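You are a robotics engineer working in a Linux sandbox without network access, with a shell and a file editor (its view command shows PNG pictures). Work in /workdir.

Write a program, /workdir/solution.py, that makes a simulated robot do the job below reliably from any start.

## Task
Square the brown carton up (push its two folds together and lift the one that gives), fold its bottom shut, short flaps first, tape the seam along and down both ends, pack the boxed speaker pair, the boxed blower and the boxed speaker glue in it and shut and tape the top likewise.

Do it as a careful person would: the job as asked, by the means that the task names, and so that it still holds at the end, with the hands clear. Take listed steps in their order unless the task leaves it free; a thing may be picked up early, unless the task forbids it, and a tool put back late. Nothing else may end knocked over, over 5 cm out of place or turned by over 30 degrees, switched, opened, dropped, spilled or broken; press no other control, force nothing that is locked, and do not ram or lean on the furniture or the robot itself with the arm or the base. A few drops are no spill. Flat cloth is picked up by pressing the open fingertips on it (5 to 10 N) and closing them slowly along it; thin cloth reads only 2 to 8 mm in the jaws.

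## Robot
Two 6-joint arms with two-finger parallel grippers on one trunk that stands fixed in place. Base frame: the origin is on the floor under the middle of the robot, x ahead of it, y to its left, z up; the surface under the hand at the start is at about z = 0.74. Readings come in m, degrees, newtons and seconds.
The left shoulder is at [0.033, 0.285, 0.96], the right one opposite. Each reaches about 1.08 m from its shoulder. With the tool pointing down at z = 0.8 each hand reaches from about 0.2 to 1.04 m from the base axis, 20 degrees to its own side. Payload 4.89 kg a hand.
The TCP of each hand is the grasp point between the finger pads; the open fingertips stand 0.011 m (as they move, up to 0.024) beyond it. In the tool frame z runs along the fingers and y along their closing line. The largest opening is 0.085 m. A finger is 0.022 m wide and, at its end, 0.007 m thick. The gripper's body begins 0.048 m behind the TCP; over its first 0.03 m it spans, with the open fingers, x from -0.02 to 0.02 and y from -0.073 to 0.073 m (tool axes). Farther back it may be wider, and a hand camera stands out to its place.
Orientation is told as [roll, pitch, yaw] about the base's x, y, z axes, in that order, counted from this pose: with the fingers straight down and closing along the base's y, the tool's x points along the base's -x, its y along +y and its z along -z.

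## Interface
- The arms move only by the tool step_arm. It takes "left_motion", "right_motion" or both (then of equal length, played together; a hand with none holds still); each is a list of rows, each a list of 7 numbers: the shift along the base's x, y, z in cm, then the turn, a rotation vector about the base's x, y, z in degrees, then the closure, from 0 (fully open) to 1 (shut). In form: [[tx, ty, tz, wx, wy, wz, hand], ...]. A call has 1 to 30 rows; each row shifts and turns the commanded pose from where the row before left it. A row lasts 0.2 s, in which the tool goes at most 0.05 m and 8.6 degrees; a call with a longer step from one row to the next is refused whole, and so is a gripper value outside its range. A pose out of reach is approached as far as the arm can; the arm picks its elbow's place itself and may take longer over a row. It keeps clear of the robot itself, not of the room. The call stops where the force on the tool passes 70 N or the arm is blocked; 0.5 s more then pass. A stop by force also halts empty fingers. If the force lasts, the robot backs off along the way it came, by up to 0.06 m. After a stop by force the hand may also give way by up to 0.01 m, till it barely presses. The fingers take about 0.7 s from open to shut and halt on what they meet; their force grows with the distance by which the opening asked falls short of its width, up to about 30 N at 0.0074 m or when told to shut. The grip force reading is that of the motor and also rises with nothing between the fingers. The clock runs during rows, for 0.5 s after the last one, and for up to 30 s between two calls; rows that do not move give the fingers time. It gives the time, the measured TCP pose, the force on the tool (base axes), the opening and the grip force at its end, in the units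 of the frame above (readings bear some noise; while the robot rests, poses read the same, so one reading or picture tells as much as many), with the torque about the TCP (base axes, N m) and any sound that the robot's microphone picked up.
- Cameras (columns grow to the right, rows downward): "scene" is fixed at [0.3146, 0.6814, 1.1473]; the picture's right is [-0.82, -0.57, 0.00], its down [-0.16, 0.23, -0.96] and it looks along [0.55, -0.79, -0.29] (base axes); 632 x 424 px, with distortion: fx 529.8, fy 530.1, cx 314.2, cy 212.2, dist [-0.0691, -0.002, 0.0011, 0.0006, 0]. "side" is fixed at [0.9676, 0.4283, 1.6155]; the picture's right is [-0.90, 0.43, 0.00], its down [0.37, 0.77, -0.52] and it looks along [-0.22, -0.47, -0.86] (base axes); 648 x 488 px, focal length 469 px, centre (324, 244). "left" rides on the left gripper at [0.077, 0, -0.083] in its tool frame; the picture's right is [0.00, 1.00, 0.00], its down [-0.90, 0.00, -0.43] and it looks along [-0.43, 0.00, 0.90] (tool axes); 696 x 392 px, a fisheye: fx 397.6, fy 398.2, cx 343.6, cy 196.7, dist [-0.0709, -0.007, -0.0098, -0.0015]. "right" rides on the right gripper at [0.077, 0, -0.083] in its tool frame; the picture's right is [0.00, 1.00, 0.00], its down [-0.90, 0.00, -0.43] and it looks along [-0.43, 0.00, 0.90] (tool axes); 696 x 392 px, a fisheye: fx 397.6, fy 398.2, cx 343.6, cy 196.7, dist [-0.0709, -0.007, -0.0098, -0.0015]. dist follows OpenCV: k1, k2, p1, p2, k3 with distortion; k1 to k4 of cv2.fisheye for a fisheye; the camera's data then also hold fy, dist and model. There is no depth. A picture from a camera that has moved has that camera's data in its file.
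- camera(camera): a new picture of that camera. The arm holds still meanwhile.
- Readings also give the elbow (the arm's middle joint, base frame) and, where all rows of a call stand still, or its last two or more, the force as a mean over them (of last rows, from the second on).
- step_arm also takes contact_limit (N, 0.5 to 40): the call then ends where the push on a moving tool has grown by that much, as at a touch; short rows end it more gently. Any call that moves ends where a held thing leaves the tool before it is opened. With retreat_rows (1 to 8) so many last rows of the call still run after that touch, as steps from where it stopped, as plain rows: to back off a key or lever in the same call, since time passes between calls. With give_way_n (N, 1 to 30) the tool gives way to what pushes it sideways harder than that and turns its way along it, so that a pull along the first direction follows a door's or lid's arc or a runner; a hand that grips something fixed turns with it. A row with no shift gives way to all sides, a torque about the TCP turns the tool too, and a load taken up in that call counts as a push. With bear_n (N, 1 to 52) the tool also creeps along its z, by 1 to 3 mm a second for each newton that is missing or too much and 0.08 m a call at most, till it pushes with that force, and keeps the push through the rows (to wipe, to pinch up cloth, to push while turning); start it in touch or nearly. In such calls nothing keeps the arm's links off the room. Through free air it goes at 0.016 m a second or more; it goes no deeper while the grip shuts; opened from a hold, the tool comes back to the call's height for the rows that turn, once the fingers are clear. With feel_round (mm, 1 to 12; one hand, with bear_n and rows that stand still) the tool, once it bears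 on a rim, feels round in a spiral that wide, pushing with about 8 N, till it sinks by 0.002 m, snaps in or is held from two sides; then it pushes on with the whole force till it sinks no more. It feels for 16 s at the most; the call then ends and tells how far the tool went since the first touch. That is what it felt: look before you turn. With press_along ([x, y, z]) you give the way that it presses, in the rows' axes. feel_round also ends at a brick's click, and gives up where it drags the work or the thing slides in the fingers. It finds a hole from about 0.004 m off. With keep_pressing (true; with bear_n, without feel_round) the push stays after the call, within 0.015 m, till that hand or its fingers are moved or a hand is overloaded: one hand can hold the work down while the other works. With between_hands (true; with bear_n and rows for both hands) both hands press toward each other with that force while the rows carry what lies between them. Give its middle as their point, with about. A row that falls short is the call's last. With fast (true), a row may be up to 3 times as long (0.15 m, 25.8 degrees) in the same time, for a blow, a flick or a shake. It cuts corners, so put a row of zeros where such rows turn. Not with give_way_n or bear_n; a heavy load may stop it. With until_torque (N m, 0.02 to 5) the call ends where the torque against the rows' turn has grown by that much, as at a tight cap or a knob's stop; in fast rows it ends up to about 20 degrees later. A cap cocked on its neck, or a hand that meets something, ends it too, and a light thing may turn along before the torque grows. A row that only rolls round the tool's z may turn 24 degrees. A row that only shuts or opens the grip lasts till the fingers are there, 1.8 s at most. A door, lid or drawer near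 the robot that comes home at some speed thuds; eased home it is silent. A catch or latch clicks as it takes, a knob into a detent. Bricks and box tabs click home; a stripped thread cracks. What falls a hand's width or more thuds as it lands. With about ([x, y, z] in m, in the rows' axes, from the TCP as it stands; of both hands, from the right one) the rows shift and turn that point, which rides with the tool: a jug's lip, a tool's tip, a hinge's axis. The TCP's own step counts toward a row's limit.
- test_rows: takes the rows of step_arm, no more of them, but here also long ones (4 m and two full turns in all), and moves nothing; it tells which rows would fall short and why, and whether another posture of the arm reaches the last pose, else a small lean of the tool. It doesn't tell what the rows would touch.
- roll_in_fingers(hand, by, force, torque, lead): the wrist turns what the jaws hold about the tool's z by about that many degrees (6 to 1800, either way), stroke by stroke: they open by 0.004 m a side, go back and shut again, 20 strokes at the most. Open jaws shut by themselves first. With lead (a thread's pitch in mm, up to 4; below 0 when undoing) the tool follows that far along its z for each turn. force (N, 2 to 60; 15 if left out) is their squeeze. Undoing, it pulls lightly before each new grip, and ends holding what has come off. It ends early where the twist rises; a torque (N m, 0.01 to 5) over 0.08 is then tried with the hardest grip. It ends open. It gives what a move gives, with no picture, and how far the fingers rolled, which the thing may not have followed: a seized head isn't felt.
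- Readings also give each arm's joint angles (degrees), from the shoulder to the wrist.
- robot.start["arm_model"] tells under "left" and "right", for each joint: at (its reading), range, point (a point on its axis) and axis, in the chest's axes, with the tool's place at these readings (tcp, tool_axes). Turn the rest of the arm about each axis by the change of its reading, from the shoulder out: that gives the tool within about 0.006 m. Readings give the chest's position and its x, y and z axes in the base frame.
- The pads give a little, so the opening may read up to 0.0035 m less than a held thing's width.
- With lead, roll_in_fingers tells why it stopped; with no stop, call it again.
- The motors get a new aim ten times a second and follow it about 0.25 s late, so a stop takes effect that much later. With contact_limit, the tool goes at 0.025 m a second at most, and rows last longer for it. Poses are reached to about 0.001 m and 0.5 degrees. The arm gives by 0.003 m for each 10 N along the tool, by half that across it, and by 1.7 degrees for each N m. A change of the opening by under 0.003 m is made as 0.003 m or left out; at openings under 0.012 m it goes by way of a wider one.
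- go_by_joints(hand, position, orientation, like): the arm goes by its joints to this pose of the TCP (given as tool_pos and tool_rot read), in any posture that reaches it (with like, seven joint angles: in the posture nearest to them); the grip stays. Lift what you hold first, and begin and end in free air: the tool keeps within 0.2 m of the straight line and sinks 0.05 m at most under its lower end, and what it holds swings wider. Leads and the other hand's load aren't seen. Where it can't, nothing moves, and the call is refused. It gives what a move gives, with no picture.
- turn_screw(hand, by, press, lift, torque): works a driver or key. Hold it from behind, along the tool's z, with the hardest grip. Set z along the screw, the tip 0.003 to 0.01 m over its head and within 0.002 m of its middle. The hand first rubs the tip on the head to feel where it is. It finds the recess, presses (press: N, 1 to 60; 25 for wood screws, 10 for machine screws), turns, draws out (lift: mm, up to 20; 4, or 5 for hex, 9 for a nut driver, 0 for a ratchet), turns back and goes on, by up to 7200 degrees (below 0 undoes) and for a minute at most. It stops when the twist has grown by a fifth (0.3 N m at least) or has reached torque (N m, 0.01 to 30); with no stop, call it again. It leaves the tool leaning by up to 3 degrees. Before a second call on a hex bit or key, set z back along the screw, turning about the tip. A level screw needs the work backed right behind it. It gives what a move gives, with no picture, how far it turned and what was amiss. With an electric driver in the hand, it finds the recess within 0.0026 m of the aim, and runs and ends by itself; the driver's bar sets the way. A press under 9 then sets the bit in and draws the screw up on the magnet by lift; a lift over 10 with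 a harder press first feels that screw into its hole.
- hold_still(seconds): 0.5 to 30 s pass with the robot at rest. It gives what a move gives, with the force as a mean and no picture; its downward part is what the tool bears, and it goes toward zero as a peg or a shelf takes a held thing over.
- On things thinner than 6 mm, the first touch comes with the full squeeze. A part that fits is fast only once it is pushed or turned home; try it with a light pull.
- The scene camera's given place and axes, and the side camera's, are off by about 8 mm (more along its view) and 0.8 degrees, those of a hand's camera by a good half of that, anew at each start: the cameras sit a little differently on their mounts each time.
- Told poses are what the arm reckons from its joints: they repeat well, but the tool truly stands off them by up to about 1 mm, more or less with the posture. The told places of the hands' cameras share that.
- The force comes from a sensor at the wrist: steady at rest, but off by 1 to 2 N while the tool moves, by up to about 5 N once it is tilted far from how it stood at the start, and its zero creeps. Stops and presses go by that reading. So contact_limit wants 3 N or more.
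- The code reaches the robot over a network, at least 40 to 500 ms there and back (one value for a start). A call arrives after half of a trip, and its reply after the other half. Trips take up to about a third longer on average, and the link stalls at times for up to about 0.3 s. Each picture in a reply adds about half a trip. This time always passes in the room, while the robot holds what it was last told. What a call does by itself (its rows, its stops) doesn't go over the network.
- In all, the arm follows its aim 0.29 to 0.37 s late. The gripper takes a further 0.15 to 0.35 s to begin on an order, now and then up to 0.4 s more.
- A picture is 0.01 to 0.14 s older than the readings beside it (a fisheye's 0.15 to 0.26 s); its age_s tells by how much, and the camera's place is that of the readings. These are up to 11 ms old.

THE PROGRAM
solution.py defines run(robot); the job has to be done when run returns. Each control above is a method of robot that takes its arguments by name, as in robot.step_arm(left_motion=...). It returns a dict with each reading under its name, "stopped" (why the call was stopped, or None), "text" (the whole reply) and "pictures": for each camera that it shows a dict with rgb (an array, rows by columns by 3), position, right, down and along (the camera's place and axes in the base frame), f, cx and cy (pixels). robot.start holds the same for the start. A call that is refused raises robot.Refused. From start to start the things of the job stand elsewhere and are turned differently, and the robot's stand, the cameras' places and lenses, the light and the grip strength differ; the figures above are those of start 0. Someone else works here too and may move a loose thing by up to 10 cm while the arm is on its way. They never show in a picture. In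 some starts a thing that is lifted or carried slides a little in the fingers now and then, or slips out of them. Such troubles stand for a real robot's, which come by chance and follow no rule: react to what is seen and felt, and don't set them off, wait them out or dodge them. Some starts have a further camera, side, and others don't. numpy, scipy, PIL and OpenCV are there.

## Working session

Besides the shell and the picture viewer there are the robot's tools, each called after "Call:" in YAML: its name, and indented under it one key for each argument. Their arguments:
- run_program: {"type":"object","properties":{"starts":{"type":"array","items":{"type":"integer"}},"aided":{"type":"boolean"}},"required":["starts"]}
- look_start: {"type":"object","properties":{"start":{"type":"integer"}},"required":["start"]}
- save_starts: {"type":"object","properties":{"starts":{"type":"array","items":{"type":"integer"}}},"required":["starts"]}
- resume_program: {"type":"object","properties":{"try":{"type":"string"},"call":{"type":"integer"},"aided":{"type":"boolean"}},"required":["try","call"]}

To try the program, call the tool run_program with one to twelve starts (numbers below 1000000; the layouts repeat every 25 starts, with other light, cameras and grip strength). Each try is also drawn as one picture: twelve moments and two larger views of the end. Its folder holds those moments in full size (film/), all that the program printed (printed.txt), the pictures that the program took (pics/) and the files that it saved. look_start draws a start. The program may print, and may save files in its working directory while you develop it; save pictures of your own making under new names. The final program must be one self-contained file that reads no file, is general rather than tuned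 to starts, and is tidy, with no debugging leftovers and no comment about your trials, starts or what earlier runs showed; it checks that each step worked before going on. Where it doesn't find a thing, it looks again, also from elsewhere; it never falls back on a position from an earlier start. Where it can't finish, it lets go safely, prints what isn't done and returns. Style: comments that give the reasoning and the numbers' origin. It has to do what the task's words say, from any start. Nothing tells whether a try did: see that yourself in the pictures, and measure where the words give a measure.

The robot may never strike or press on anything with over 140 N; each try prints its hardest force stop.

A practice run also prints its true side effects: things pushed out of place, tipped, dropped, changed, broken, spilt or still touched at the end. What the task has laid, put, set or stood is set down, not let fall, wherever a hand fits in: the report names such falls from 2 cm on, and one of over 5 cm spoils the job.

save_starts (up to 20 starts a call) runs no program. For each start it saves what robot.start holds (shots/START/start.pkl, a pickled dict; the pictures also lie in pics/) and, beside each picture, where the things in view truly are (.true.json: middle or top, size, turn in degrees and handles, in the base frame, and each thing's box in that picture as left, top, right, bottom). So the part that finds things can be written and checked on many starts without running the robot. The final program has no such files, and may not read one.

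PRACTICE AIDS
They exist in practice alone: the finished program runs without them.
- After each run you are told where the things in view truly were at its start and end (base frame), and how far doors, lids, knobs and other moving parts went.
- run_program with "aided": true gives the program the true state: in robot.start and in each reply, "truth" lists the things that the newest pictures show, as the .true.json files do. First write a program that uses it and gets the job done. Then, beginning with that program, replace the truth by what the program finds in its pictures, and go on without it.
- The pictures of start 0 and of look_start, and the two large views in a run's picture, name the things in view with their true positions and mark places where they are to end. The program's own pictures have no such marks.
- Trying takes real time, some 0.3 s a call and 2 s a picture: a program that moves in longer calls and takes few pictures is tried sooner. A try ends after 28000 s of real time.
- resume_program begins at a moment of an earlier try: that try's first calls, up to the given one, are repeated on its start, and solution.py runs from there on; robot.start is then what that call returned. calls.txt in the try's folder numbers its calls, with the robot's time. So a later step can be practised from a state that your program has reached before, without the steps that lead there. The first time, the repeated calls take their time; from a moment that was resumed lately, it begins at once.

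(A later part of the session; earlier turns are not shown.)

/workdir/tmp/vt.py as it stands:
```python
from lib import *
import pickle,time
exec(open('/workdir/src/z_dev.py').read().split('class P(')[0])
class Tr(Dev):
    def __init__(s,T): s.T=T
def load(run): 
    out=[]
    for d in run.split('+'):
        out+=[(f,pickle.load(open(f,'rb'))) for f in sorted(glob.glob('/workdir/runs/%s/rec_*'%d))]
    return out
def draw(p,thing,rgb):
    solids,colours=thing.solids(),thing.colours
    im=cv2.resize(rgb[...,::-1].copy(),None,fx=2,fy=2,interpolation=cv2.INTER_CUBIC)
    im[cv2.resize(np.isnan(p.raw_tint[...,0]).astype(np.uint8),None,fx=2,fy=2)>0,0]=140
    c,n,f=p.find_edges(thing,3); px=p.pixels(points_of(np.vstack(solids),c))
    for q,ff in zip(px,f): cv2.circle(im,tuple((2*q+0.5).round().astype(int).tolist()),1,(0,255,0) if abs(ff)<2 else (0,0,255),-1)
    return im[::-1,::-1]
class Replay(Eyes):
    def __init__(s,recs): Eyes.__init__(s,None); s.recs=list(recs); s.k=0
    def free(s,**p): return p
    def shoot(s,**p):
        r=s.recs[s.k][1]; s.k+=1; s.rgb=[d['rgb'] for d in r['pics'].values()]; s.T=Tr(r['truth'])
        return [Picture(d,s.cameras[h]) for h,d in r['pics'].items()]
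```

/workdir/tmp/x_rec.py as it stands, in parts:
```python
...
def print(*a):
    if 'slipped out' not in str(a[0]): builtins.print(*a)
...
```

```bash
cd /workdir; for s in 90 84; do echo == $s; grep -E "roll:|press:335<roll" runs/078_start$s/trace.txt | head -75 | cut -c1-190 | sed -e 's/ C\[.*b\([0-9\/]*\) t[-0-9\/]*/ b\1/' -e 's/roll:1459<tape_seam//' -e 's/press:335<roll:1460/  p/' -e 's/ o\[[-0-9,]*\]//'; done; cat runs/078_start84/printed.txt
```

```text
== 90
232 :1478 R p[0.889,-0.105,1.067] F[4,0,-2] w0.022 b90/90/90/91  heard: rip
233   p R p[0.887,-0.104,1.068] F[4,1,-3] w0.022 b90/90/90/91  
234   p R p[0.882,-0.104,1.068] F[6,-1,-2] w0.022 b90/90/90/91  
235 :1478 R p[0.883,-0.103,1.081] F[5,-1,-4] w0.022 b90/90/90/91  heard: rip
236 :1478 R p[0.882,-0.103,1.095] F[6,-1,-4] w0.022 b90/90/90/91  
237 :1478 R p[0.882,-0.103,1.109] F[5,-1,-3] w0.022 b90/90/90/91  heard: rip
238 :1483 R p[0.881,-0.103,1.12] F[3,0,-1] w0.022 b90/90/90/91  heard: rip
239 :1485 R p[0.874,-0.1,1.125] F[0,1,-1] w0.022 b90/90/90/91  
240 :1487 R p[0.863,-0.096,1.125] F[0,1,-1] w0.022 b90/90/90/91  
241   p R p[0.863,-0.097,1.124] F[1,2,4] w0.022 b90/90/90/91  
242 :1487 R p[0.82,-0.082,1.124] F[1,0,6] w0.022 b90/90/90/91  heard: rip, rip
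243   p R p[0.82,-0.082,1.124] F[1,1,5] w0.022 b90/90/90/91  
244 :1487 R p[0.784,-0.069,1.124] F[0,1,4] w0.022 b90/90/90/91  heard: rip
251 :1497 R p[0.673,-0.033,1.127] F[1,2,6] w0.022 b90/90/90/91  heard: rip
252   p R p[0.673,-0.033,1.127] F[0,2,5] w0.022 b90/90/90/91  
253 :1497 R p[0.569,0.001,1.092] F[0,2,2] w0.022 b90/90/90/91  heard: rip, rip
254   p R p[0.569,0.001,1.092] F[0,2,2] w0.022 b90/90/90/91  
255   p R p[0.569,0.001,1.092] F[0,2,3] w0.022 b90/90/90/91  
256 :1497 R p[0.505,0.022,1.05] F[0,2,1] w0.022 b90/90/90/91  heard: rip
257   p R p[0.505,0.022,1.05] F[0,3,2] w0.022 b90/90/90/91  
258   p R p[0.505,0.022,1.05] F[0,3,2] w0.022 b90/90/90/91  
259   p R p[0.505,0.022,1.048] F[-1,3,3] w0.022 b90/90/90/91  
260 :1497 R p[0.463,0.036,1.025] F[0,2,2] w0.022 b90/90/90/91  heard: rip, rip
261   p R p[0.463,0.036,1.025] F[-1,4,2] w0.022 b90/90/90/91  
262   p R p[0.463,0.036,1.023] F[-1,3,4] w0.022 b90/90/90/91  
263 :1499 R p[0.447,0.042,1.022] F[-5,4,3] w0.022 b90/90/90/91  
264 :1500 R p[0.442,0.043,1.015] F[-2,4,-2] w0.022 b90/90/90/91  
265 :1501 R p[0.439,0.044,1.012] F[-1,2,-3] w0.022 b90/90/90/91  
267 :1507 R p[0.442,0.044,1.008] F[-4,5,-2] w0.022 b90/90/90/91  
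268   p R p[0.444,0.043,1.008] F[-5,5,-2] w0.022 b90/90/90/91  heard: rip
269   p R p[0.444,0.043,1.007] F[-5,5,-2] w0.022 b90/90/90/91  
270 :1507 R p[0.445,0.043,0.998] F[-6,5,-2] w0.022 b90/90/90/91  heard: rip
271 :1507 R p[0.445,0.043,0.99] F[-5,4,-2] w0.022 b90/90/90/91  
272   p R p[0.445,0.042,0.99] F[-5,5,-2] w0.022 b90/90/90/91  
273   p R p[0.447,0.042,0.99] F[-7,6,-2] w0.022 b90/90/90/91  
274 :1507 R p[0.447,0.042,0.986] F[-7,6,-1] w0.022 b90/90/90/91  
275 :1507 R p[0.447,0.042,0.982] F[-7,5,-1] w0.022 b90/90/90/91  heard: rip
276 :1514 R p[0.513,0.018,1.056] F[-1,2,-3] w0.022 b90/90/90/91  
277 :1514 R p[0.522,0.016,1.062] F[-1,3,-3] w0.022 b90/90/90/91  heard: snap
490 :1478 R p[0.89,-0.127,0.993] F[3,0,-3] w0.022 b90/90/90/90  
491   p R p[0.887,-0.126,0.994] F[5,0,-3] w0.022 b90/90/90/90  heard: rip
492   p R p[0.886,-0.126,0.993] F[5,-1,-3] w0.022 b90/90/90/90  
493 :1478 R p[0.886,-0.126,1.006] F[5,0,-4] w0.022 b90/90/90/90  heard: rip
494   p R p[0.884,-0.125,1.007] F[6,-1,-4] w0.022 b90/90/90/90  
495 :1478 R p[0.884,-0.125,1.02] F[5,0,-4] w0.022 b90/90/90/90  
496   p R p[0.883,-0.125,1.021] F[7,-1,-3] w0.022 b90/90/90/90  
497 :1478 R p[0.883,-0.124,1.034] F[6,-1,-4] w0.022 b90/90/90/90  heard: rip
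498 :1483 R p[0.881,-0.124,1.045] F[4,0,-2] w0.022 b90/90/90/90  heard: rip
499 :1485 R p[0.875,-0.121,1.05] F[1,1,2] w0.022 b90/90/90/90  
500 :1487 R p[0.863,-0.116,1.05] F[1,2,4] w0.022 b90/90/90/90  heard: rip
501 :1487 R p[0.824,-0.1,1.05] F[0,1,4] w0.022 b90/90/90/90  heard: rip
502 :1487 R p[0.787,-0.084,1.05] F[0,1,4] w0.022 b90/90/90/90  heard: rip
510 :1497 R p[0.682,-0.039,1.053] F[1,2,3] w0.022 b90/90/90/90  heard: rip, rip
511 :1497 R p[0.58,0.002,1.017] F[0,2,1] w0.022 b90/90/90/90  heard: rip
512   p R p[0.58,0.003,1.017] F[0,2,2] w0.022 b90/90/90/90  
513   p R p[0.58,0.003,1.017] F[0,2,2] w0.022 b90/90/90/90  
514   p R p[0.58,0.003,1.016] F[0,2,3] w0.022 b90/90/90/90  
515 :1497 R p[0.518,0.029,0.975] F[0,3,1] w0.022 b90/90/90/90  heard: rip
516   p R p[0.518,0.029,0.975] F[0,2,2] w0.022 b90/90/90/90  heard: rip
517   p R p[0.518,0.028,0.974] F[0,3,2] w0.022 b90/90/90/90  
518 :1497 R p[0.478,0.046,0.951] F[-1,3,1] w0.022 b90/90/90/90  heard: rip
519   p R p[0.477,0.046,0.95] F[-1,4,3] w0.022 b90/90/90/90  
520 :1499 R p[0.462,0.052,0.949] F[-4,5,1] w0.022 b90/90/90/90  
521 :1500 R p[0.457,0.054,0.943] F[-1,3,-3] w0.022 b90/90/90/90  
522 :1501 R p[0.454,0.056,0.937] F[0,3,-3] w0.022 b90/90/90/90  
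524 :1507 R p[0.457,0.054,0.934] F[-3,4,-2] w0.022 b90/90/90/90  
525   p R p[0.459,0.053,0.933] F[-5,6,-2] w0.022 b90/90/90/90  heard: rip
526 :1507 R p[0.459,0.054,0.924] F[-6,5,-2] w0.022 b90/90/90/90  heard: rip
527 :1507 R p[0.459,0.053,0.915] F[-6,5,-2] w0.022 b90/90/90/90  
528 :1507 R p[0.459,0.053,0.911] F[-5,6,-2] w0.022 b90/90/90/90  
529 :1507 R p[0.459,0.053,0.907] F[-6,5,-2] w0.022 b90/90/90/90  heard: rip
530 :1514 R p[0.522,0.027,0.982] F[-1,3,-4] w0.022 b90/90/90/90  heard: snap
== 84
214 :1478 R p[0.853,-0.105,1.065] F[1,1,-6] w0.022 b90/90/90/91  
215   p R p[0.849,-0.104,1.066] F[3,0,-6] w0.022 b90/90/90/91  heard: rip
216   p R p[0.847,-0.103,1.066] F[4,0,-6] w0.022 b90/90/90/91  
217 :1478 R p[0.846,-0.104,1.079] F[3,0,-7] w0.022 b90/90/90/91  heard: rip
218   p R p[0.845,-0.103,1.08] F[4,0,-7] w0.022 b90/90/90/91  
219 :1478 R p[0.845,-0.103,1.093] F[3,0,-7] w0.023 b90/90/90/91  
220   p R p[0.844,-0.102,1.093] F[4,-1,-7] w0.023 b90/90/90/91  
221 :1478 R p[0.843,-0.102,1.107] F[3,-1,-7] w0.023 b90/90/90/91  heard: rip
222   p R p[0.842,-0.102,1.107] F[4,-1,-6] w0.023 b90/90/90/91  
223 :1483 R p[0.841,-0.102,1.119] F[3,-1,-2] w0.023 b90/90/90/91  heard: rip
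224 :1485 R p[0.835,-0.1,1.125] F[4,-1,-1] w0.023 b90/90/90/91  
225 :1487 R p[0.822,-0.095,1.125] F[-1,1,1] w0.022 b90/90/90/91  
226 :1487 R p[0.785,-0.083,1.124] F[-1,1,1] w0.022 b90/90/90/91  heard: rip, rip
227 :1487 R p[0.747,-0.07,1.124] F[-1,0,1] w0.022 b90/90/90/91  heard: rip
235 :1497 R p[0.636,-0.033,1.127] F[-1,0,1] w0.022 b90/90/90/91  heard: rip
236 :1497 R p[0.533,0.001,1.09] F[-2,0,-3] w0.022 b90/90/90/91  heard: rip, rip
237   p R p[0.533,0.001,1.09] F[-2,0,-2] w0.022 b90/90/90/91  
238   p R p[0.533,0.001,1.09] F[-2,1,-2] w0.022 b90/90/90/91  
239 :1497 R p[0.469,0.022,1.049] F[-2,1,-4] w0.022 b90/90/90/91  heard: rip
240   p R p[0.469,0.022,1.049] F[-2,1,-4] w0.022 b90/90/90/91  
241   p R p[0.469,0.022,1.047] F[-2,1,-1] w0.022 b90/90/90/91  
242 :1497 R p[0.427,0.036,1.023] F[-3,1,-3] w0.022 b90/90/90/91  heard: rip, rip
243   p R p[0.427,0.036,1.023] F[-3,1,-3] w0.022 b90/90/90/91  
244   p R p[0.427,0.036,1.021] F[-2,1,-2] w0.022 b90/90/90/91  
245 :1499 R p[0.412,0.042,1.021] F[-5,2,-2] w0.022 b90/90/90/91  
246 :1500 R p[0.406,0.043,1.013] F[-3,1,-8] w0.022 b90/90/90/91  
247 :1501 R p[0.403,0.044,1.011] F[-2,1,-8] w0.022 b90/90/90/91  
249 :1507 R p[0.406,0.043,1.006] F[-4,2,-8] w0.022 b90/90/90/91  
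250   p R p[0.408,0.043,1.006] F[-8,3,-7] w0.022 b90/90/90/91  
251 :1507 R p[0.409,0.042,0.996] F[-8,3,-7] w0.022 b90/90/90/91  
252 :1507 R p[0.409,0.042,0.988] F[-8,3,-7] w0.022 b90/90/90/91  
253 :1507 R p[0.409,0.042,0.985] F[-8,4,-7] w0.022 b90/90/90/91  
254 :1507 R p[0.409,0.042,0.98] F[-7,3,-7] w0.022 b90/90/90/91  
255   p R p[0.409,0.042,0.98] F[-8,3,-7] w0.022 b90/90/90/91  
256 :1507 R p[0.41,0.042,0.976] F[-8,4,-7] w0.022 b90/90/90/91  
257 :1507 R p[0.41,0.041,0.972] F[-8,3,-7] w0.022 b90/90/90/91  
258 :1507 R p[0.41,0.042,0.968] F[-8,3,-7] w0.022 b90/90/90/91  
259 :1514 R p[0.475,0.019,1.042] F[-2,1,-7] w0.022 b90/90/90/91  
260 :1514 R p[0.484,0.017,1.047] F[-3,2,-7] w0.022 b90/90/90/91  heard: snap
314 :1478 R p[0.852,-0.103,1.068] F[3,0,-6] w0.022 b90/90/90/91  heard: rip
315   p R p[0.85,-0.102,1.069] F[4,0,-6] w0.022 b90/90/90/91  
316   p R p[0.848,-0.102,1.069] F[5,0,-6] w0.022 b90/90/90/91  
317 :1478 R p[0.848,-0.102,1.082] F[3,-1,-8] w0.022 b90/90/90/91  heard: rip
318   p R p[0.847,-0.102,1.083] F[5,0,-6] w0.023 b90/90/90/91  
319 :1478 R p[0.846,-0.101,1.096] F[3,0,-7] w0.023 b90/90/90/91  
320   p R p[0.844,-0.1,1.097] F[5,-1,-6] w0.023 b90/90/90/91  
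321 :1478 R p[0.844,-0.101,1.11] F[4,-1,-7] w0.023 b90/90/90/91  heard: rip
322   p R p[0.842,-0.1,1.11] F[5,-1,-6] w0.023 b90/90/90/91  
323 :1483 R p[0.841,-0.1,1.122] F[2,0,-2] w0.024 b90/90/90/91  heard: rip
324 :1485 R p[0.835,-0.098,1.128] F[3,0,0] w0.024 b90/90/90/91  
325 :1487 R p[0.822,-0.094,1.126] F[-1,1,1] w0.022 b90/90/90/91  heard: rip
326 :1487 R p[0.785,-0.08,1.126] F[-1,1,0] w0.022 b90/90/90/91  heard: rip
327 :1487 R p[0.748,-0.068,1.126] F[-1,1,1] w0.022 b90/90/90/91  heard: rip
336 :1497 R p[0.637,-0.032,1.128] F[-1,1,2] w0.022 b90/90/90/91  heard: rip
337 :1497 R p[0.533,0.003,1.092] F[-2,1,-3] w0.022 b90/90/90/91  heard: rip, rip
338   p R p[0.533,0.003,1.092] F[-2,1,-3] w0.022 b90/90/90/91  
339   p R p[0.533,0.003,1.092] F[-3,1,0] w0.022 b90/90/90/91  
340 :1497 R p[0.47,0.024,1.049] F[-2,1,-2] w0.022 b90/90/90/91  heard: rip
341   p R p[0.469,0.024,1.049] F[-2,1,-2] w0.022 b90/90/90/91  
342   p R p[0.469,0.024,1.048] F[-2,1,0] w0.022 b90/90/90/91  
343 :1497 R p[0.427,0.038,1.025] F[-2,1,-2] w0.022 b90/90/90/91  heard: rip, rip
344   p R p[0.427,0.038,1.025] F[-3,1,-2] w0.022 b90/90/90/91  
345   p R p[0.427,0.038,1.024] F[-2,1,-2] w0.022 b90/90/90/91  
346 :1499 R p[0.41,0.043,1.02] F[-9,3,-2] w0.022 b90/90/90/91  
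347 :1500 R p[0.406,0.044,1.015] F[-3,1,-8] w0.022 b90/90/90/91  
348 :1501 R p[0.403,0.046,1.011] F[-2,1,-7] w0.022 b90/90/90/91  
350 :1507 R p[0.407,0.045,1.007] F[-4,2,-8] w0.022 b90/90/90/91  
351   p R p[0.41,0.044,1.007] F[-7,3,-7] w0.022 b90/90/90/91  heard: rip
352   p R p[0.411,0.044,1.007] F[-9,3,-7] w0.022 b90/90/90/91  
353 :1507 R p[0.41,0.043,0.997] F[-8,3,-7] w0.022 b90/90/90/91  heard: rip
354 :1507 R p[0.411,0.044,0.989] F[-7,3,-7] w0.022 b90/90/90/91  
355   p R p[0.411,0.043,0.988] F[-9,3,-7] w0.022 b90/90/90/91  
356 :1507 R p[0.412,0.043,0.986] F[-9,4,-6] w0.022 b90/90/90/91  heard: rip
357 :1514 R p[0.479,0.022,1.058] F[-3,1,-7] w0.022 b90/90/90/91  
358 :1514 R p[0.488,0.018,1.063] F[-4,2,-7] w0.022 b90/90/90/91  heard: snap
[22] table (0 0.600 0.440) C (0.891 0.024 -26.2) G (0.919 -0.552 -1.8)
[193] grip tape gun (-0.054 -0.018 0.024 39.0) was (-0.054 -0.018 0.028 33) true (-0.056 -0.018 0.026 38.8)
No tape yet on the near end
[293] grip tape gun (-0.056 -0.018 0.026 40.5) was (-0.054 -0.018 0.028 33) true (-0.057 -0.018 0.026 41.0)
[550] grip tape gun (-0.055 -0.018 0.026 40.4) was (-0.054 -0.018 0.028 33) true (-0.057 -0.017 0.026 40.0)
[640] 0@0 1@22 2@63 3@113 4@139 5@147 6@182 7@380 8@413 9@495 10@503 11@539 DONE t=1222 C[0.668,-0.138,0.792] y156 t90 a88 b90/90/90/90 t90/90/90/94
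```

```bash
cd /workdir; cat tmp/t20.py; cat tmp/recs.py; python tmp/recs.py tmp/s.png 3 0.7 '078_start91/rec_*bare*'
```

```text
from vt import *
import sys
ims=[]
for pat in sys.argv[1:]:
  for f in sorted(glob.glob('/workdir/runs/%s/rec_*bare*'%pat)):
    r=pickle.load(open(f,'rb')); p=r['pics']['left']
    im=p['rgb'][::-1,::-1,::-1][100:370,240:480].copy(); im=cv2.resize(im,None,fx=0.65,fy=0.65,interpolation=cv2.INTER_AREA)
    cv2.putText(im,f.split('/')[-2].replace('_start',':')+f.split('rec')[-1][:5],(2,12),0,0.45,(255,0,0),1); ims.append(im)
while len(ims)%10: ims.append(ims[0]*0)
cv2.imwrite('s.png',np.vstack([np.hstack(ims[i:i+10]) for i in range(0,len(ims),10)]))
"""recs.py out cols scale pattern... : sheet of the pictures in records"""
import sys,glob,pickle,cv2,numpy as np
out,cols,sc=sys.argv[1],int(sys.argv[2]),float(sys.argv[3]); ims=[]
for pat in sys.argv[4:]:
  for f in sorted(glob.glob('/workdir/runs/'+pat)):
    r=pickle.load(open(f,'rb'))
    for h,p in r['pics'].items():
        im=cv2.resize(p['rgb'][::-1,::-1,::-1].copy(),None,fx=sc,fy=sc,interpolation=cv2.INTER_AREA)
        cv2.putText(im,f.split('/')[-2][:3]+f.split('rec')[-1][:-4]+' '+h[0],(2,12),0,0.4,(0,255,255),1); ims.append(im)
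while len(ims)%cols: ims.append(ims[0]*0)
cv2.imwrite(out,np.vstack([np.hstack(ims[i:i+cols]) for i in range(0,len(ims),cols)]))
```

View /workdir/tmp/s.png

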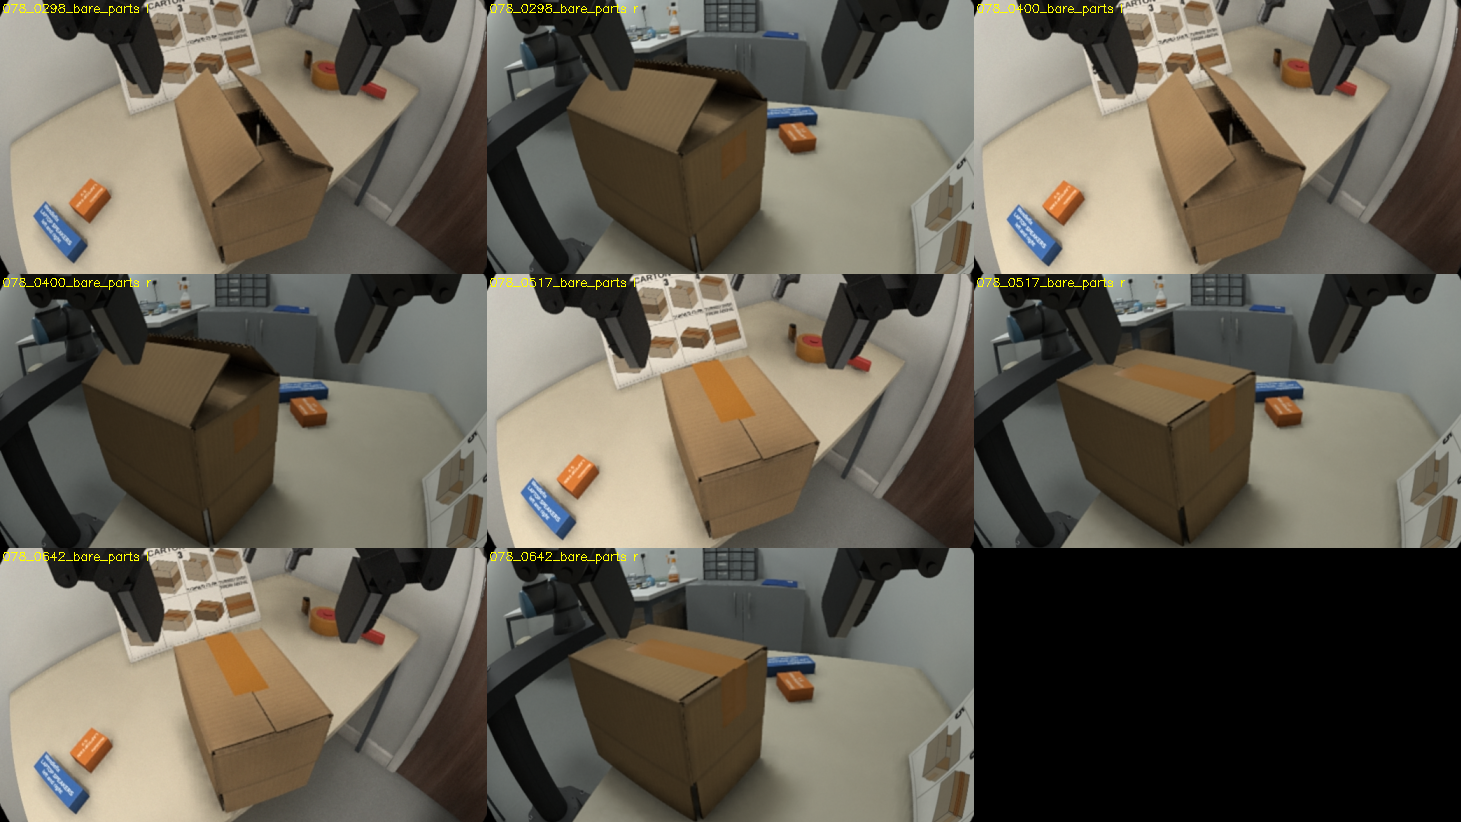

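```bash
cd /workdir; cat src/c_things.py | sed -n 1,140p; cat src/i_job.py
```

```text
# ---------------------------------------------------------------------------------------------
# The things of the job, with the sizes measured on them. Each is a set of convex solids of known
# colours. unknowns() gives what a look may correct, and by about how much; variants() gives the
# states that lie too far apart for that.
# ---------------------------------------------------------------------------------------------

BOARD = 0.003                  # thickness of the card
LENGTH, WIDTH = 0.22, 0.15     # the carton's inside
HEIGHT = 0.102                 # from hinge to hinge of a long wall
FLAP = 0.076
TUCK = 0.004                   # the short flaps hinge this much lower, to lie under the long ones
END, FLANK = (LENGTH + BOARD) / 2, (WIDTH + BOARD) / 2  # from the middle to the flaps' hinges
FLAT = 1.5                     # the angle between the walls of the flat carton
RIGHT, FAR, LEFT, NEAR = range(4)

# Boxes in the order of packing: length, width, height.
BOXES = {'speaker pair': vec(0.15, 0.052, 0.03),
         'blower': vec(0.078, 0.056, 0.03),
         'speaker glue': vec(0.05, 0.05, 0.036)}

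# The tape gun lies on its side. In its frame x runs to the nose and z up from the table.
HANDLE, HANDLE_SIZE = vec(-0.087, -0.0175, 0.029), vec(0.128, 0.021, 0.03)
HANDLE_END = HANDLE - 0.029 * X  # 35 mm short of it
ROLL, ROLL_RADIUS, TAPE_WIDTH = vec(0.0365, 0.008, 0.029), 0.054, 0.048
ROLLER, ROLLER_RADIUS = vec(0.1415, -0.0505, 0.029), 0.012
PLATE = np.array([(-0.037, -0.03, 0), (0.145, -0.057, 0), (0.07, 0.025, 0), (-0.037, 0.025, 0)])

CUBE = np.array(list(itertools.product((0, 1), repeat=3)), float)


def block(corner, *edges):
    """The vertices of the block that three edges span from a corner."""
    return corner + CUBE @ np.array(edges)


def upright_block(middle, size):
    return block(middle - size / 2, *np.diag(size))


def cylinder(middle, radius, height):
    return np.array([middle + vec(radius * cos(a), radius * sin(a), z)
                     for a in range(0, 360, 15) for z in (-height / 2, height / 2)])


def middle_of(thing):
    vertices = np.vstack(thing.solids())
    return (vertices.min(0) + vertices.max(0)) / 2


class Place(namedtuple('Place', 'x y heading')):
    """Where something stands on the table."""
    SPREADS = 0.02, 0.02, 12

    @property
    def Q(self):
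        return rot(Z, self.heading)

    def at(self, x, y, z):
        """A point given in the thing's own axes, with z counted from the table."""
        return vec(self.x, self.y, TABLE) + self.Q @ vec(x, y, z)

    def put(self, solids):
        origin, Q = self.at(0, 0, 0), self.Q
        return [origin + solid @ Q.T for solid in solids]

    def moved(self, offset):
        return Place(self.x + offset[0], self.y + offset[1], self.heading)

    def is_near(self, other, distance, angle):
        turn = nearest_angle(self.heading - other.heading, 0, 360)
        return math.dist(self[:2], other[:2]) < distance and abs(turn) < angle

    def toward(self, other, share):
        return Place(*blend(vec(*self), vec(*other), share))


ORIGIN = Place(0, 0, 0)


class Thing:
    least_match = 0.72  # the share of its outline that must lie on edges
    least_points = 16   # and how many points of it at least
    dull_below = 0.0    # the height under which its outline cannot be trusted

    def variants(self):
        return []

    def screens(self, eye):
        """Its parts of other colours that are in the way when it is seen from eye."""
        return []

    def fallen(self):
        """Lists of the ways in which it may lie after a fall, the likelier first."""
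        return []


class Carton(namedtuple('Carton', 'stance place corner flaps', defaults=((0,) * 4,)), Thing):
    """The carton as it is now.

    stance: 'lying' on a long wall, 'upended' on its open top flaps, 'tipped' onto its far end
            while it is turned over, or 'upright' on its bottom.
    place:  lying, the middle of its left fold, with x along the tube and away from the robot;
            else the middle of its walls, with x along the seam and away from the robot.
    corner: the angle between the walls, 90 when it is square.
    flaps:  how far those being worked on are folded in: right, far, left, near.
    """
    name, colours, period = 'carton', ('card', 'tape'), 180

    @property
    def Q(self):
        return self.place.Q

    @property
    def rim(self):
        """The height of the long flaps' hinges over the table, when it stands."""
        return HEIGHT + (FLAP - 0.001 if self.stance == 'upended' else BOARD / 2)

    @property
    def waist(self):
        """The height of its middle over the table, when it is square."""
        return {'lying': FLANK + BOARD / 2, 'tipped': END + BOARD / 2}.get(self.stance, self.rim - HEIGHT / 2)

    def at(self, x, y, z):
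        """A point in the standing carton's axes, with z counted from its rim."""
        return self.place.at(x, y, self.rim + z)

    def solids(self):
        """Four walls and eight flaps. The walls hinge on their inner faces, the flaps at mid-thickness."""
        along, across = LENGTH / 2 * X, WIDTH / 2 * vec(cos(self.corner), sin(self.corner), 0)
        corners = [-along - across, along - across, along + across, across - along]
        below = 90 if self.stance == 'upright' else 0
        solids = []
        for k, (a, b) in enumerate(zip(corners, corners[1:] + corners[:1])):
            run = unit(b - a)
            out, half = vec(run[1], -run[0], 0), HEIGHT / 2 - (TUCK if k in (FAR, NEAR) else 0)
            solids.append(block(a - half * Z, b - a, BOARD * out, 2 * half * Z))
            for up, angle in ((Z, self.flaps[k]), (-Z, below)):
                face = BOARD * (out * cos(angle) + up * sin(angle))
                hinge = a + 0.002 * run + BOARD / 2 * out + half * up
                solids.append(block(hinge - face / 2, b - a - 0.004 * run, face,
# ---------------------------------------------------------------------------------------------
# The job. Every step looks, acts and looks again, until a look shows that it is done.
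# ---------------------------------------------------------------------------------------------

TRIES = 4


def short_flaps_in(carton):
    return min(carton.flaps[FAR], carton.flaps[NEAR]) > 30


def long_flaps_in(carton):
    return min(carton.flaps[LEFT], carton.flaps[RIGHT]) > 30


class Job:
    def __init__(self, robot):
        self.arms = Arms(robot)
        self.eyes = Eyes(self.arms)
        self.table = self.bench = self.carton = self.gun = None
        self.boxes = {}  # those still on the table, by name

    def steps(self):
        return [('look the table over', self.survey),
                ('make room', self.make_room),
                ('square the carton up', self.square),
                ('stand it on its head', self.upend),
                ("fold the bottom's short flaps", self.fold_short),
                ("fold the bottom's long flaps", self.fold_long),
                ('tape the bottom', self.tape),
                ('turn the carton over', self.turn_over),
                ('pack the boxes', self.pack),
                ("fold the top's short flaps", self.fold_short),
                ("fold the top's long flaps", self.fold_long),
                ('tape the top', self.tape)]

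    def attempt(self, action, *arguments):
        """Do something; after trouble, get the hands clear. Tells whether it went through."""
        try:
            action(*arguments)
            return True
        except Trouble as trouble:
            print(f'Trouble: {trouble}')
            self.arms.withdraw()
            return False

    def look(self):
        self.carton = self.eyes.find(self.carton)

    def work(self, action, *arguments, **outcome):
        """Act on the carton, and see whether it has the outcome, is as it was, or is in between."""
        guesses = [self.carton._replace(**outcome), self.carton]
        went_through = self.attempt(action, self.arms, self.carton, *arguments)
        self.carton = self.eyes.find(*guesses if went_through else reversed(guesses))
        return went_through

    def until(self, done):
        """Count tries for as long as the carton is not as wanted."""
        for count in itertools.count():
            if done(self.carton):
                return
            if count == TRIES:
                raise Lost('the carton does not do as it should')
            yield count

    def survey(self):
        self.table, self.carton, self.gun, boxes = self.eyes.survey()
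        self.boxes = {box.name: box for box in boxes}
        # The carton is worked on as near as the table and the gun hand allow. Turned by
        # -22 degrees, both ends of its seam are within that hand's range.
        self.bench = Place(max(0.7, self.table.place(-0.06, 0.097).x), -0.06, -22)

    def make_room(self):
        """Slide the boxes until each lies where it is out of the way and can be picked up."""
        for slides_left in range(2 * TRIES, -1, -1):
            self.boxes = {name: self.eyes.find(box) for name, box in self.boxes.items()}
            move = next_slide({name: box.place for name, box in self.boxes.items()}, self.table, self.carton)
            if not move or not slides_left:
                return
            box, legs = self.boxes[move[0]], move[1]
            if self.attempt(slide, self.arms, self.carton, 'left', box.place.at(0, 0, box.size[2]), legs):
                self.boxes[box.name] = box._replace(place=box.place.moved(sum(legs)))

    def square(self):
        gun = np.vstack(self.gun.solids())[:, :2]
        goal = Place(self.bench.x, max(-0.05, gun[:, 1].max() + 0.055 + LENGTH + WIDTH), 0)

        def is_handy(carton):
            """Whether the fingers can get at both folds."""
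            folds = {'left': 0.01, 'right': -LENGTH - WIDTH - 0.01}
            return distance_to(gun, *footprint(carton)).min() > 0.045 and all(
                span(hand, fold_finger(carton.place, hand, y, 0.05)) < STRETCH - 0.005 for hand, y in folds.items())

        self.look()
        for _ in self.until(lambda carton: carton.corner > 20):
            for _ in self.until(is_handy):
                # Drawn by its middle, it slides without turning.
                middle = vec(0, -(LENGTH + WIDTH) / 2, 0.008)
                top, way = self.carton.place.at(*middle), goal.at(*middle) - self.carton.place.at(*middle)
                self.work(slide, 'right', top, [way], place=self.carton.place.moved(way))
            self.work(open_up, goal, place=goal, corner=41)
        # What it then lacks of 90 degrees, the folded flaps take out.
        for _ in self.until(lambda carton: carton.corner > 76):
            self.work(overbend, corner=82)

    def upend(self):
        """Stand the carton on its top flaps, so that its bottom can be worked on from above."""
        goal = self.bench._replace(heading=10)
        upended = Carton('upended', goal._replace(heading=goal.heading - 90), 90)
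        for _ in self.until(lambda carton: carton.stance == 'upended'):
            self.work(move_carton, goal, upended.waist, 0.17, **upended._asdict())
        self.bring_to_bench(0.025, 8)

    def bring_to_bench(self, distance=0.04, angle=12):
        def bring(arms, carton):
            if max(carton.flaps) < 20:
                swivel(arms, carton, self.bench)
            else:
                move_carton(arms, carton, self.bench, carton.waist, carton.waist + 0.015, 0)

        for _ in self.until(lambda carton: carton.place.is_near(self.bench, distance, angle)):
            self.work(bring, place=self.bench)

    def fold_short(self):
        for _ in self.until(short_flaps_in):
            self.bring_to_bench()
            self.work(bend_short_flaps, flaps=(0, 50, 0, 50))

    def fold_long(self):
        for _ in self.until(long_flaps_in):
            self.bring_to_bench()
            # The outline does not show how far the near flap lies in; the long flaps will tell.
            if self.work(crease_near_flap, flaps=(*self.carton.flaps[:NEAR], 90)):
                self.work(fold_long_flaps, flaps=(51, 88, 51, 90))

    def tape(self):
        """Tape the seam that is uppermost, again if need be, until no part of it is bare."""
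        for _ in range(TRIES):
            self.bring_to_bench()
            # If someone has moved the gun, it belongs where it lies now.
            self.gun = home = self.eyes.find(self.gun)
            grip = GUN_GRIP.on(home.place)
            if span('right', grip) > STRETCH:
                raise Lost('the tape gun lies out of reach')
            if not self.attempt(take_gun, self.arms, grip):
                continue
            if self.attempt(self.run_tape):
                self.carton = self.carton._replace(flaps=(90,) * 4)
            self.return_gun(home)
            bare = self.eyes.bare_parts(self.carton)
            if not bare:
                return
            print('No tape yet on ' + ' and '.join(bare))
        raise Lost('the tape does not go on')

    def run_tape(self):
        self.arms.shift('right', 0.17 * Z, step=0.02)
        grip = self.eyes.gun_grip(GUN_GRIP)
        if not grip:
            raise Trouble('the gun is not to be seen in the hand')
        self.arms.holding['right'] = grip.on(self.gun.place)
        self.look()
        tape_seam(self.arms, self.carton, grip)

    def return_gun(self, home):
        """Lay the gun where it was, wherever it may have got to."""
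        for _ in range(3 * TRIES):
            self.empty_hands()
            self.look()
            self.gun = self.eyes.find(self.gun)
            if self.gun.is_flat and self.gun.place.is_near(home.place, 0.03, 15):
                return
            self.attempt(self.move_gun, home)
        raise Lost('the gun does not get back to its place')

    def move_gun(self, home):
        """The next stage of a fallen gun's way home."""
        arms, gun, carton = self.arms, self.gun, self.carton
        is_handy = gun.is_flat and abs(nearest_angle(gun.place.heading, 0, 360)) < 60
        grip = GUN_GRIP.on(gun.place) if is_handy else grip_at_end(gun)
        top, axle, hull = gun.top, gun.axes[:, 2], gun.at(Gun.HULL)
        free = self.table.place(-0.48, 0.14).at(0, 0, top[2] - TABLE)

        def room(points):
            return distance_to(points[..., :2], *footprint(carton)).min()

        if abs(axle[2]) < cos(30):
            # It stands on its roll, which would only spin under the finger. Tip it over, onto the
            # proper side unless that lies toward the carton or further off.
            way = -unit(axle * (X + Y))
            if room(top + 0.1 * way) < 0.05 or norm(top + 0.1 * way - free) > max(0.2, norm(top - free)):
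                way = -way
            slide(arms, carton, 'right', top, [0.07 * way], GUN_PUSH)
        elif norm(top - free) > 0.04 and (room(hull) < 0.1 or overreach('right', raised(grip, 0.03))):
            # From behind the carton, it first has to come clear of the far end.
            along, across = ((hull - carton.at(0, 0, 0)) @ carton.Q).T[:2]
            legs = [np.clip(END + 0.02 - along[across > -FLANK], 0, 0.1).max(initial=0) * carton.Q @ X]
            legs.append(min(0, -0.36 - top[1] - legs[0][1]) * Y)
            slide(arms, carton, 'right', top, [*legs, free - top - sum(legs)], GUN_PUSH)
            self.gun = gun._replace(place=gun.place.moved(free - top))
        elif is_handy:
            take_gun(arms, grip)
            arms.holding['right'] = GUN_GRIP.on(home.place)
            self.gun = home
        else:
            right_gun(arms, gun, home.place)
            self.gun = home

    def turn_over(self):
        """In two quarter turns, as the wrists cannot make a half one."""
        tipped = self.carton._replace(stance='tipped', place=self.bench._replace(heading=-10))
        for _ in self.until(lambda carton: carton.stance != 'upended'):
            self.work(move_carton, tipped.place, tipped.waist, 0.18, **tipped._asdict())
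        upright = Carton('upright', self.bench, 180 - self.carton.corner)
        for _ in self.until(lambda carton: carton.stance == 'upright'):
            self.work(move_carton, self.bench, upright.waist, 0.15, **upright._asdict())
        self.bring_to_bench(0.025, 8)

    def pack(self):
        """Stow each box and look for it inside. One that is not there is sought on the table again."""
        for name in sorted(self.boxes, key=list(BOXES).index):
            for _ in range(TRIES):
                self.make_room()
                box = self.boxes[name]
                heading = nearest_angle(box.place.heading, self.bench.heading, box.period)
                self.attempt(self.stow, box._replace(place=box.place._replace(heading=heading)))
                self.empty_hands()
                self.look()
                if self.eyes.is_inside(self.carton, box):
                    del self.boxes[name]
                    break
                self.boxes[name] = box._replace(dropped=True)
            else:
                raise Lost(f'the {name} does not go in')
        self.look()

    def empty_hands(self):
        for hand, pose in list(self.arms.holding.items()) * TRIES:
            if hand in self.arms.holding:
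                self.attempt(put_back, self.arms, hand, pose)
        if self.arms.holding:
            raise Lost('a hand cannot lay down what it holds')

    def stow(self, box):
        """Pick a box up, carry it over the raised flaps and set it down in its berth."""
        berth, carton, planned = BERTHS[box.name], self.carton, box_grip(box)
        place = carton.place.moved(berth.x * carton.Q @ X)
        clear = carton.rim + FLAP + 0.018
        pick_box(self.arms, box)
        carry(self.arms, 'left', raised(planned.on(place), clear))
        # The fingers' opening shows that it is still there, even if they hide too much of it.
        grip = self.eyes.box_grip(box, planned) or planned
        if norm(vec(*grip[:3]) - planned[:3]) > 0.01 or abs(grip.lean - planned.lean) > 10:
            raise Trouble(f'the {box.name} has slipped in the fingers')
        set_down(self.arms, 'left', raised(planned.on(place), berth.floor), berth.floor + 0.004, HEADROOM)
        self.arms.move(left=raised(planned.on(place), clear + 0.01), step=0.025)


def run(robot):
    job = Job(robot)
    steps = job.steps()
    try:
        while steps:
            # Each step starts from what was last seen, so one that was broken off can be taken up again.
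            if not any(job.attempt(steps[0][1]) for _ in range(2)):
                raise Lost('the arms are hindered')
            steps.pop(0)
    except (Lost, Trouble, robot.Refused) as reason:
        print(f'Stopped, as {reason}. Not done: ' + '; '.join(name for name, _ in steps))
        with contextlib.suppress(Lost, Trouble, robot.Refused):
            job.arms.withdraw()
            job.empty_hands()
```

```bash
cd /workdir; python - <<'E'
import pickle
r=pickle.load(open('runs/078_start91/rec_0412_gun_grip.pkl','rb'))
print(r['truth']['red tape gun'])
print([k for k in r['truth']])
print(r['poses'])
E
cat src/build.py; grep -n "grasp_force" -r src | head; sed -n 140,265p src/c_things.py; sed -n 186,200p runs/078_start91/calls.txt | cut -c1-250
```

```text
{'name': 'red tape gun', 'centre': [0.716, -0.383, 1.012], 'size': [0.307, 0.125, 0.058], 'yaw': 0.0, 'tilt': 11, 'foot_top_z': [0.953, 1.07], 'handles': [[0.625, -0.401, 1.03]]}
['brown carton', 'boxed speaker pair', 'brown carton inside', 'boxed blower', 'boxed speaker glue', 'brown carton back bottom flap', 'brown carton front bottom flap', 'brown carton left bottom flap', 'brown carton back wall', 'brown carton left wall', 'red tape gun', 'brown carton back top flap', 'brown carton front top flap', 'brown carton left top flap', 'brown carton right bottom flap', 'carton leaflet', 'brown carton right wall', 'brown carton right top flap']
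{'left': (array([ 0.7119, -0.1535,  1.1381]), array([[-0.0736837 ,  0.99406461,  0.08003912],
       [ 0.68947575,  0.10876438, -0.71609602],
       [-0.72055111,  0.00242042, -0.6933976 ]]), 0.0851, 1), 'right': (array([ 0.6607, -0.4011,  1.0201]), array([[-0.86602408, -0.00349064,  0.4999901 ],
       [-0.0015115 ,  0.99998934,  0.0043633 ],
       [-0.5       ,  0.00302299, -0.86602013]]), 0.0221, 1)}
"""build.py [try step] [-last N]: writes ../solution.py (dev build)"""
import sys,glob,base64,re,os,json
a=sys.argv[1:]; last=99
if '-last' in a: i=a.index('-last'); last=int(a[i+1]); del a[i:i+2]
extra=''
if '-x' in a: i=a.index('-x'); extra=open(a[i+1]).read(); del a[i:i+2]
os.chdir(os.path.dirname(os.path.abspath(__file__)))
src=''.join(open(f).read() for f in sorted(glob.glob('[a-y]_*.py')))
state,first,call='',0,0
if a:
    r,_,st=a[0].partition(':'); d=glob.glob('../runs/%03d_start%s'%(int(r),st or '*'))[0]; first=int(a[1]); f=glob.glob(d+'/state_%02d_*.pkl'%first)[0]
    call=int(re.search(r'_(\d+)\.pkl',f).group(1)); state=base64.b64encode(open(f,'rb').read()).decode()
    print('resume',os.path.basename(d),call)
src+='\n\n'+open('z_dev.py').read()+f'FIRST, LAST, FROM_CALL = {first}, {last}, {call}\nSTATE = {state!r}\n'
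src+=extra
open('../solution.py','w').write(src); compile(src,'s','exec')
                solids.append(block(hinge - face / 2, b - a - 0.004 * run, face,
                                    FLAP * (up * cos(angle) - out * sin(angle))))
        if self.stance == 'lying':
            return self.place.put((solid - corners[0]) @ np.array([-Y, Z, -X]) + BOARD * Z for solid in solids)
        # Out of square, it tips a little further to rest on its end wall.
        tip = rot(Y, 90) @ rot(Z, 90 - self.corner) if self.stance == 'tipped' else np.eye(3)
        return self.place.put(solid @ tip.T + self.waist * Z for solid in solids)

    def unknowns(self):
        return (vec(*self.place, self.corner, *self.flaps),
                vec(*Place.SPREADS, 8 if self.corner > 5 else 0.3, *[0.3 if self.stance == 'lying' else 6] * 4))

    def adjusted(self, values):
        return Carton(self.stance, Place(*values[:3]), values[3], tuple(values[4:]))

    def variants(self):
        if self.stance == 'lying':
            return [self._replace(corner=corner) for corner in (FLAT, *range(15, 120, 15))]
        return [self._replace(flaps=(*self.flaps[:k], angle, *self.flaps[k + 1:]))
                for k in range(4) for angle in (0, 50, 90)]


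class Box(namedtuple('Box', 'name place dropped on_side', defaults=(False, False)), Thing):
    """A box that was dropped may lie on its side. It is packed like that, and still fits under the flaps."""
    dull_below = TABLE + 0.015  # seen at a slant, its glossy sides mirror the table

    @property
    def size(self):
        return BOXES[self.name][[0, 2, 1] if self.on_side else [0, 1, 2]]

    @property
    def colours(self):
        return (self.name,)

    @property
    def period(self):
        return 90 if self.size[0] == self.size[1] else 180

    def solids(self):
        return self.place.put([upright_block(self.size[2] / 2 * Z, self.size)])

    def unknowns(self):
        return vec(*self.place), vec(*Place.SPREADS)

    def adjusted(self, values):
        return self._replace(place=Place(*values))

    def variants(self):
        return [self._replace(place=self.place._replace(heading=self.place.heading + turn), on_side=on_side)
                for on_side in {False, self.dropped} for turn in (0, 45, 90, 135)]


class Gun(namedtuple('Gun', 'place roll pitch', defaults=(0, 0)), Thing):
    """roll (about its length) and pitch (nose down) are zero unless it has fallen."""
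    name, colours, period = 'tape gun', ('tape', 'handle'), 360
    least_match, least_points = 0.6, 60
    COLOURED = upright_block(HANDLE, HANDLE_SIZE), cylinder(ROLL, ROLL_RADIUS, TAPE_WIDTH)
    HULL = np.vstack([*COLOURED, cylinder(ROLL, 0.04, 2 * ROLL[2]), cylinder(ROLLER, ROLLER_RADIUS, 2 * ROLLER[2])])
    # Roll and pitch in which it can rest: on either side, on either edge, and on its nose.
    RESTS = (0, 0), (180, -4), (90, -7), (-90, -21), (-90, 50)
    PROPPED = tuple(itertools.product(range(-135, 181, 45), (-35, 0, 35, 65)))

    @property
    def is_flat(self):
        return math.hypot(self.roll, self.pitch) < 3

    @property
    def axes(self):
        return self.place.Q @ rot(Y, self.pitch) @ rot(X, self.roll)

    def at(self, points):
        axes = self.axes
        return self.place.at(0, 0, -(self.HULL @ axes[2]).min()) + points @ axes.T

    @property
    def top(self):
        """The point of its surface over the roll's middle, which is about where its weight acts."""
        upright = abs(self.axes[2, 2])
        return self.at(ROLL) + Z / max(upright / ROLL[2], math.sqrt(1 - upright ** 2) / ROLL_RADIUS)

    def solids(self):
        return [self.at(solid) for solid in self.COLOURED]

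    def screens(self, eye):
        return [self.at(PLATE)] if (eye - self.at(ROLL)) @ self.axes[:, 2] < 0 else []

    def unknowns(self):
        return vec(*self.place, self.roll, self.pitch), vec(*Place.SPREADS, *[0.01 if self.is_flat else 8] * 2)

    def adjusted(self, values):
        return Gun(Place(*values[:3]), *values[3:])

    def fallen(self):
        return [[Gun(ORIGIN, *angles) for angles in ways] for ways in (self.RESTS, self.PROPPED)]


class Grip(namedtuple('Grip', 'x y z lean')):
    """Where a hand holds a thing, in the thing's frame, and how far it leans back from upright."""

    def on(self, place):
        return Pose(place.at(*self[:3]), place.Q @ rot(Y, -self.lean) @ DOWN)


class Held(namedtuple('Held', 'thing hand grip'), Thing):
    """A thing in a hand, given by its pose. Between the pads it can slide two ways and turn."""
    least_match = 0.5  # a finger hides part of it

    @property
    def colours(self):
        return self.thing.colours

    def solids(self):
        p, R = self.grip.on(self.thing.place)[:2]
        return [self.hand.p + (solid - p) @ R @ self.hand.R.T for solid in self.thing.solids()]

    def unknowns(self):
        return vec(*self.grip), vec(0.01, 0.0005, 0.01, 12)

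    def adjusted(self, values):
        return self._replace(grip=Grip(*values))

    def variants(self):
        return [self._replace(grip=Grip(self.grip.x + slide, *self.grip[1:3], self.grip.lean + turn))
                for slide in (-0.03, -0.015, 0, 0.015, 0.03) for turn in range(-45, 46, 15)]


186 388.4 s camera
187 391.3 s step_arm
188 394.3 s step_arm
189 396.8 s step_arm
190 399.0 s step_arm
191 401.8 s step_arm
192 405.2 s step_arm
193 406.5 s hold_still
194 406.8 s camera
195 410.5 s step_arm
196 412.0 s step_arm
197 413.3 s hold_still
198 413.6 s camera
199 417.8 s step_arm
200 419.0 s hold_still
```

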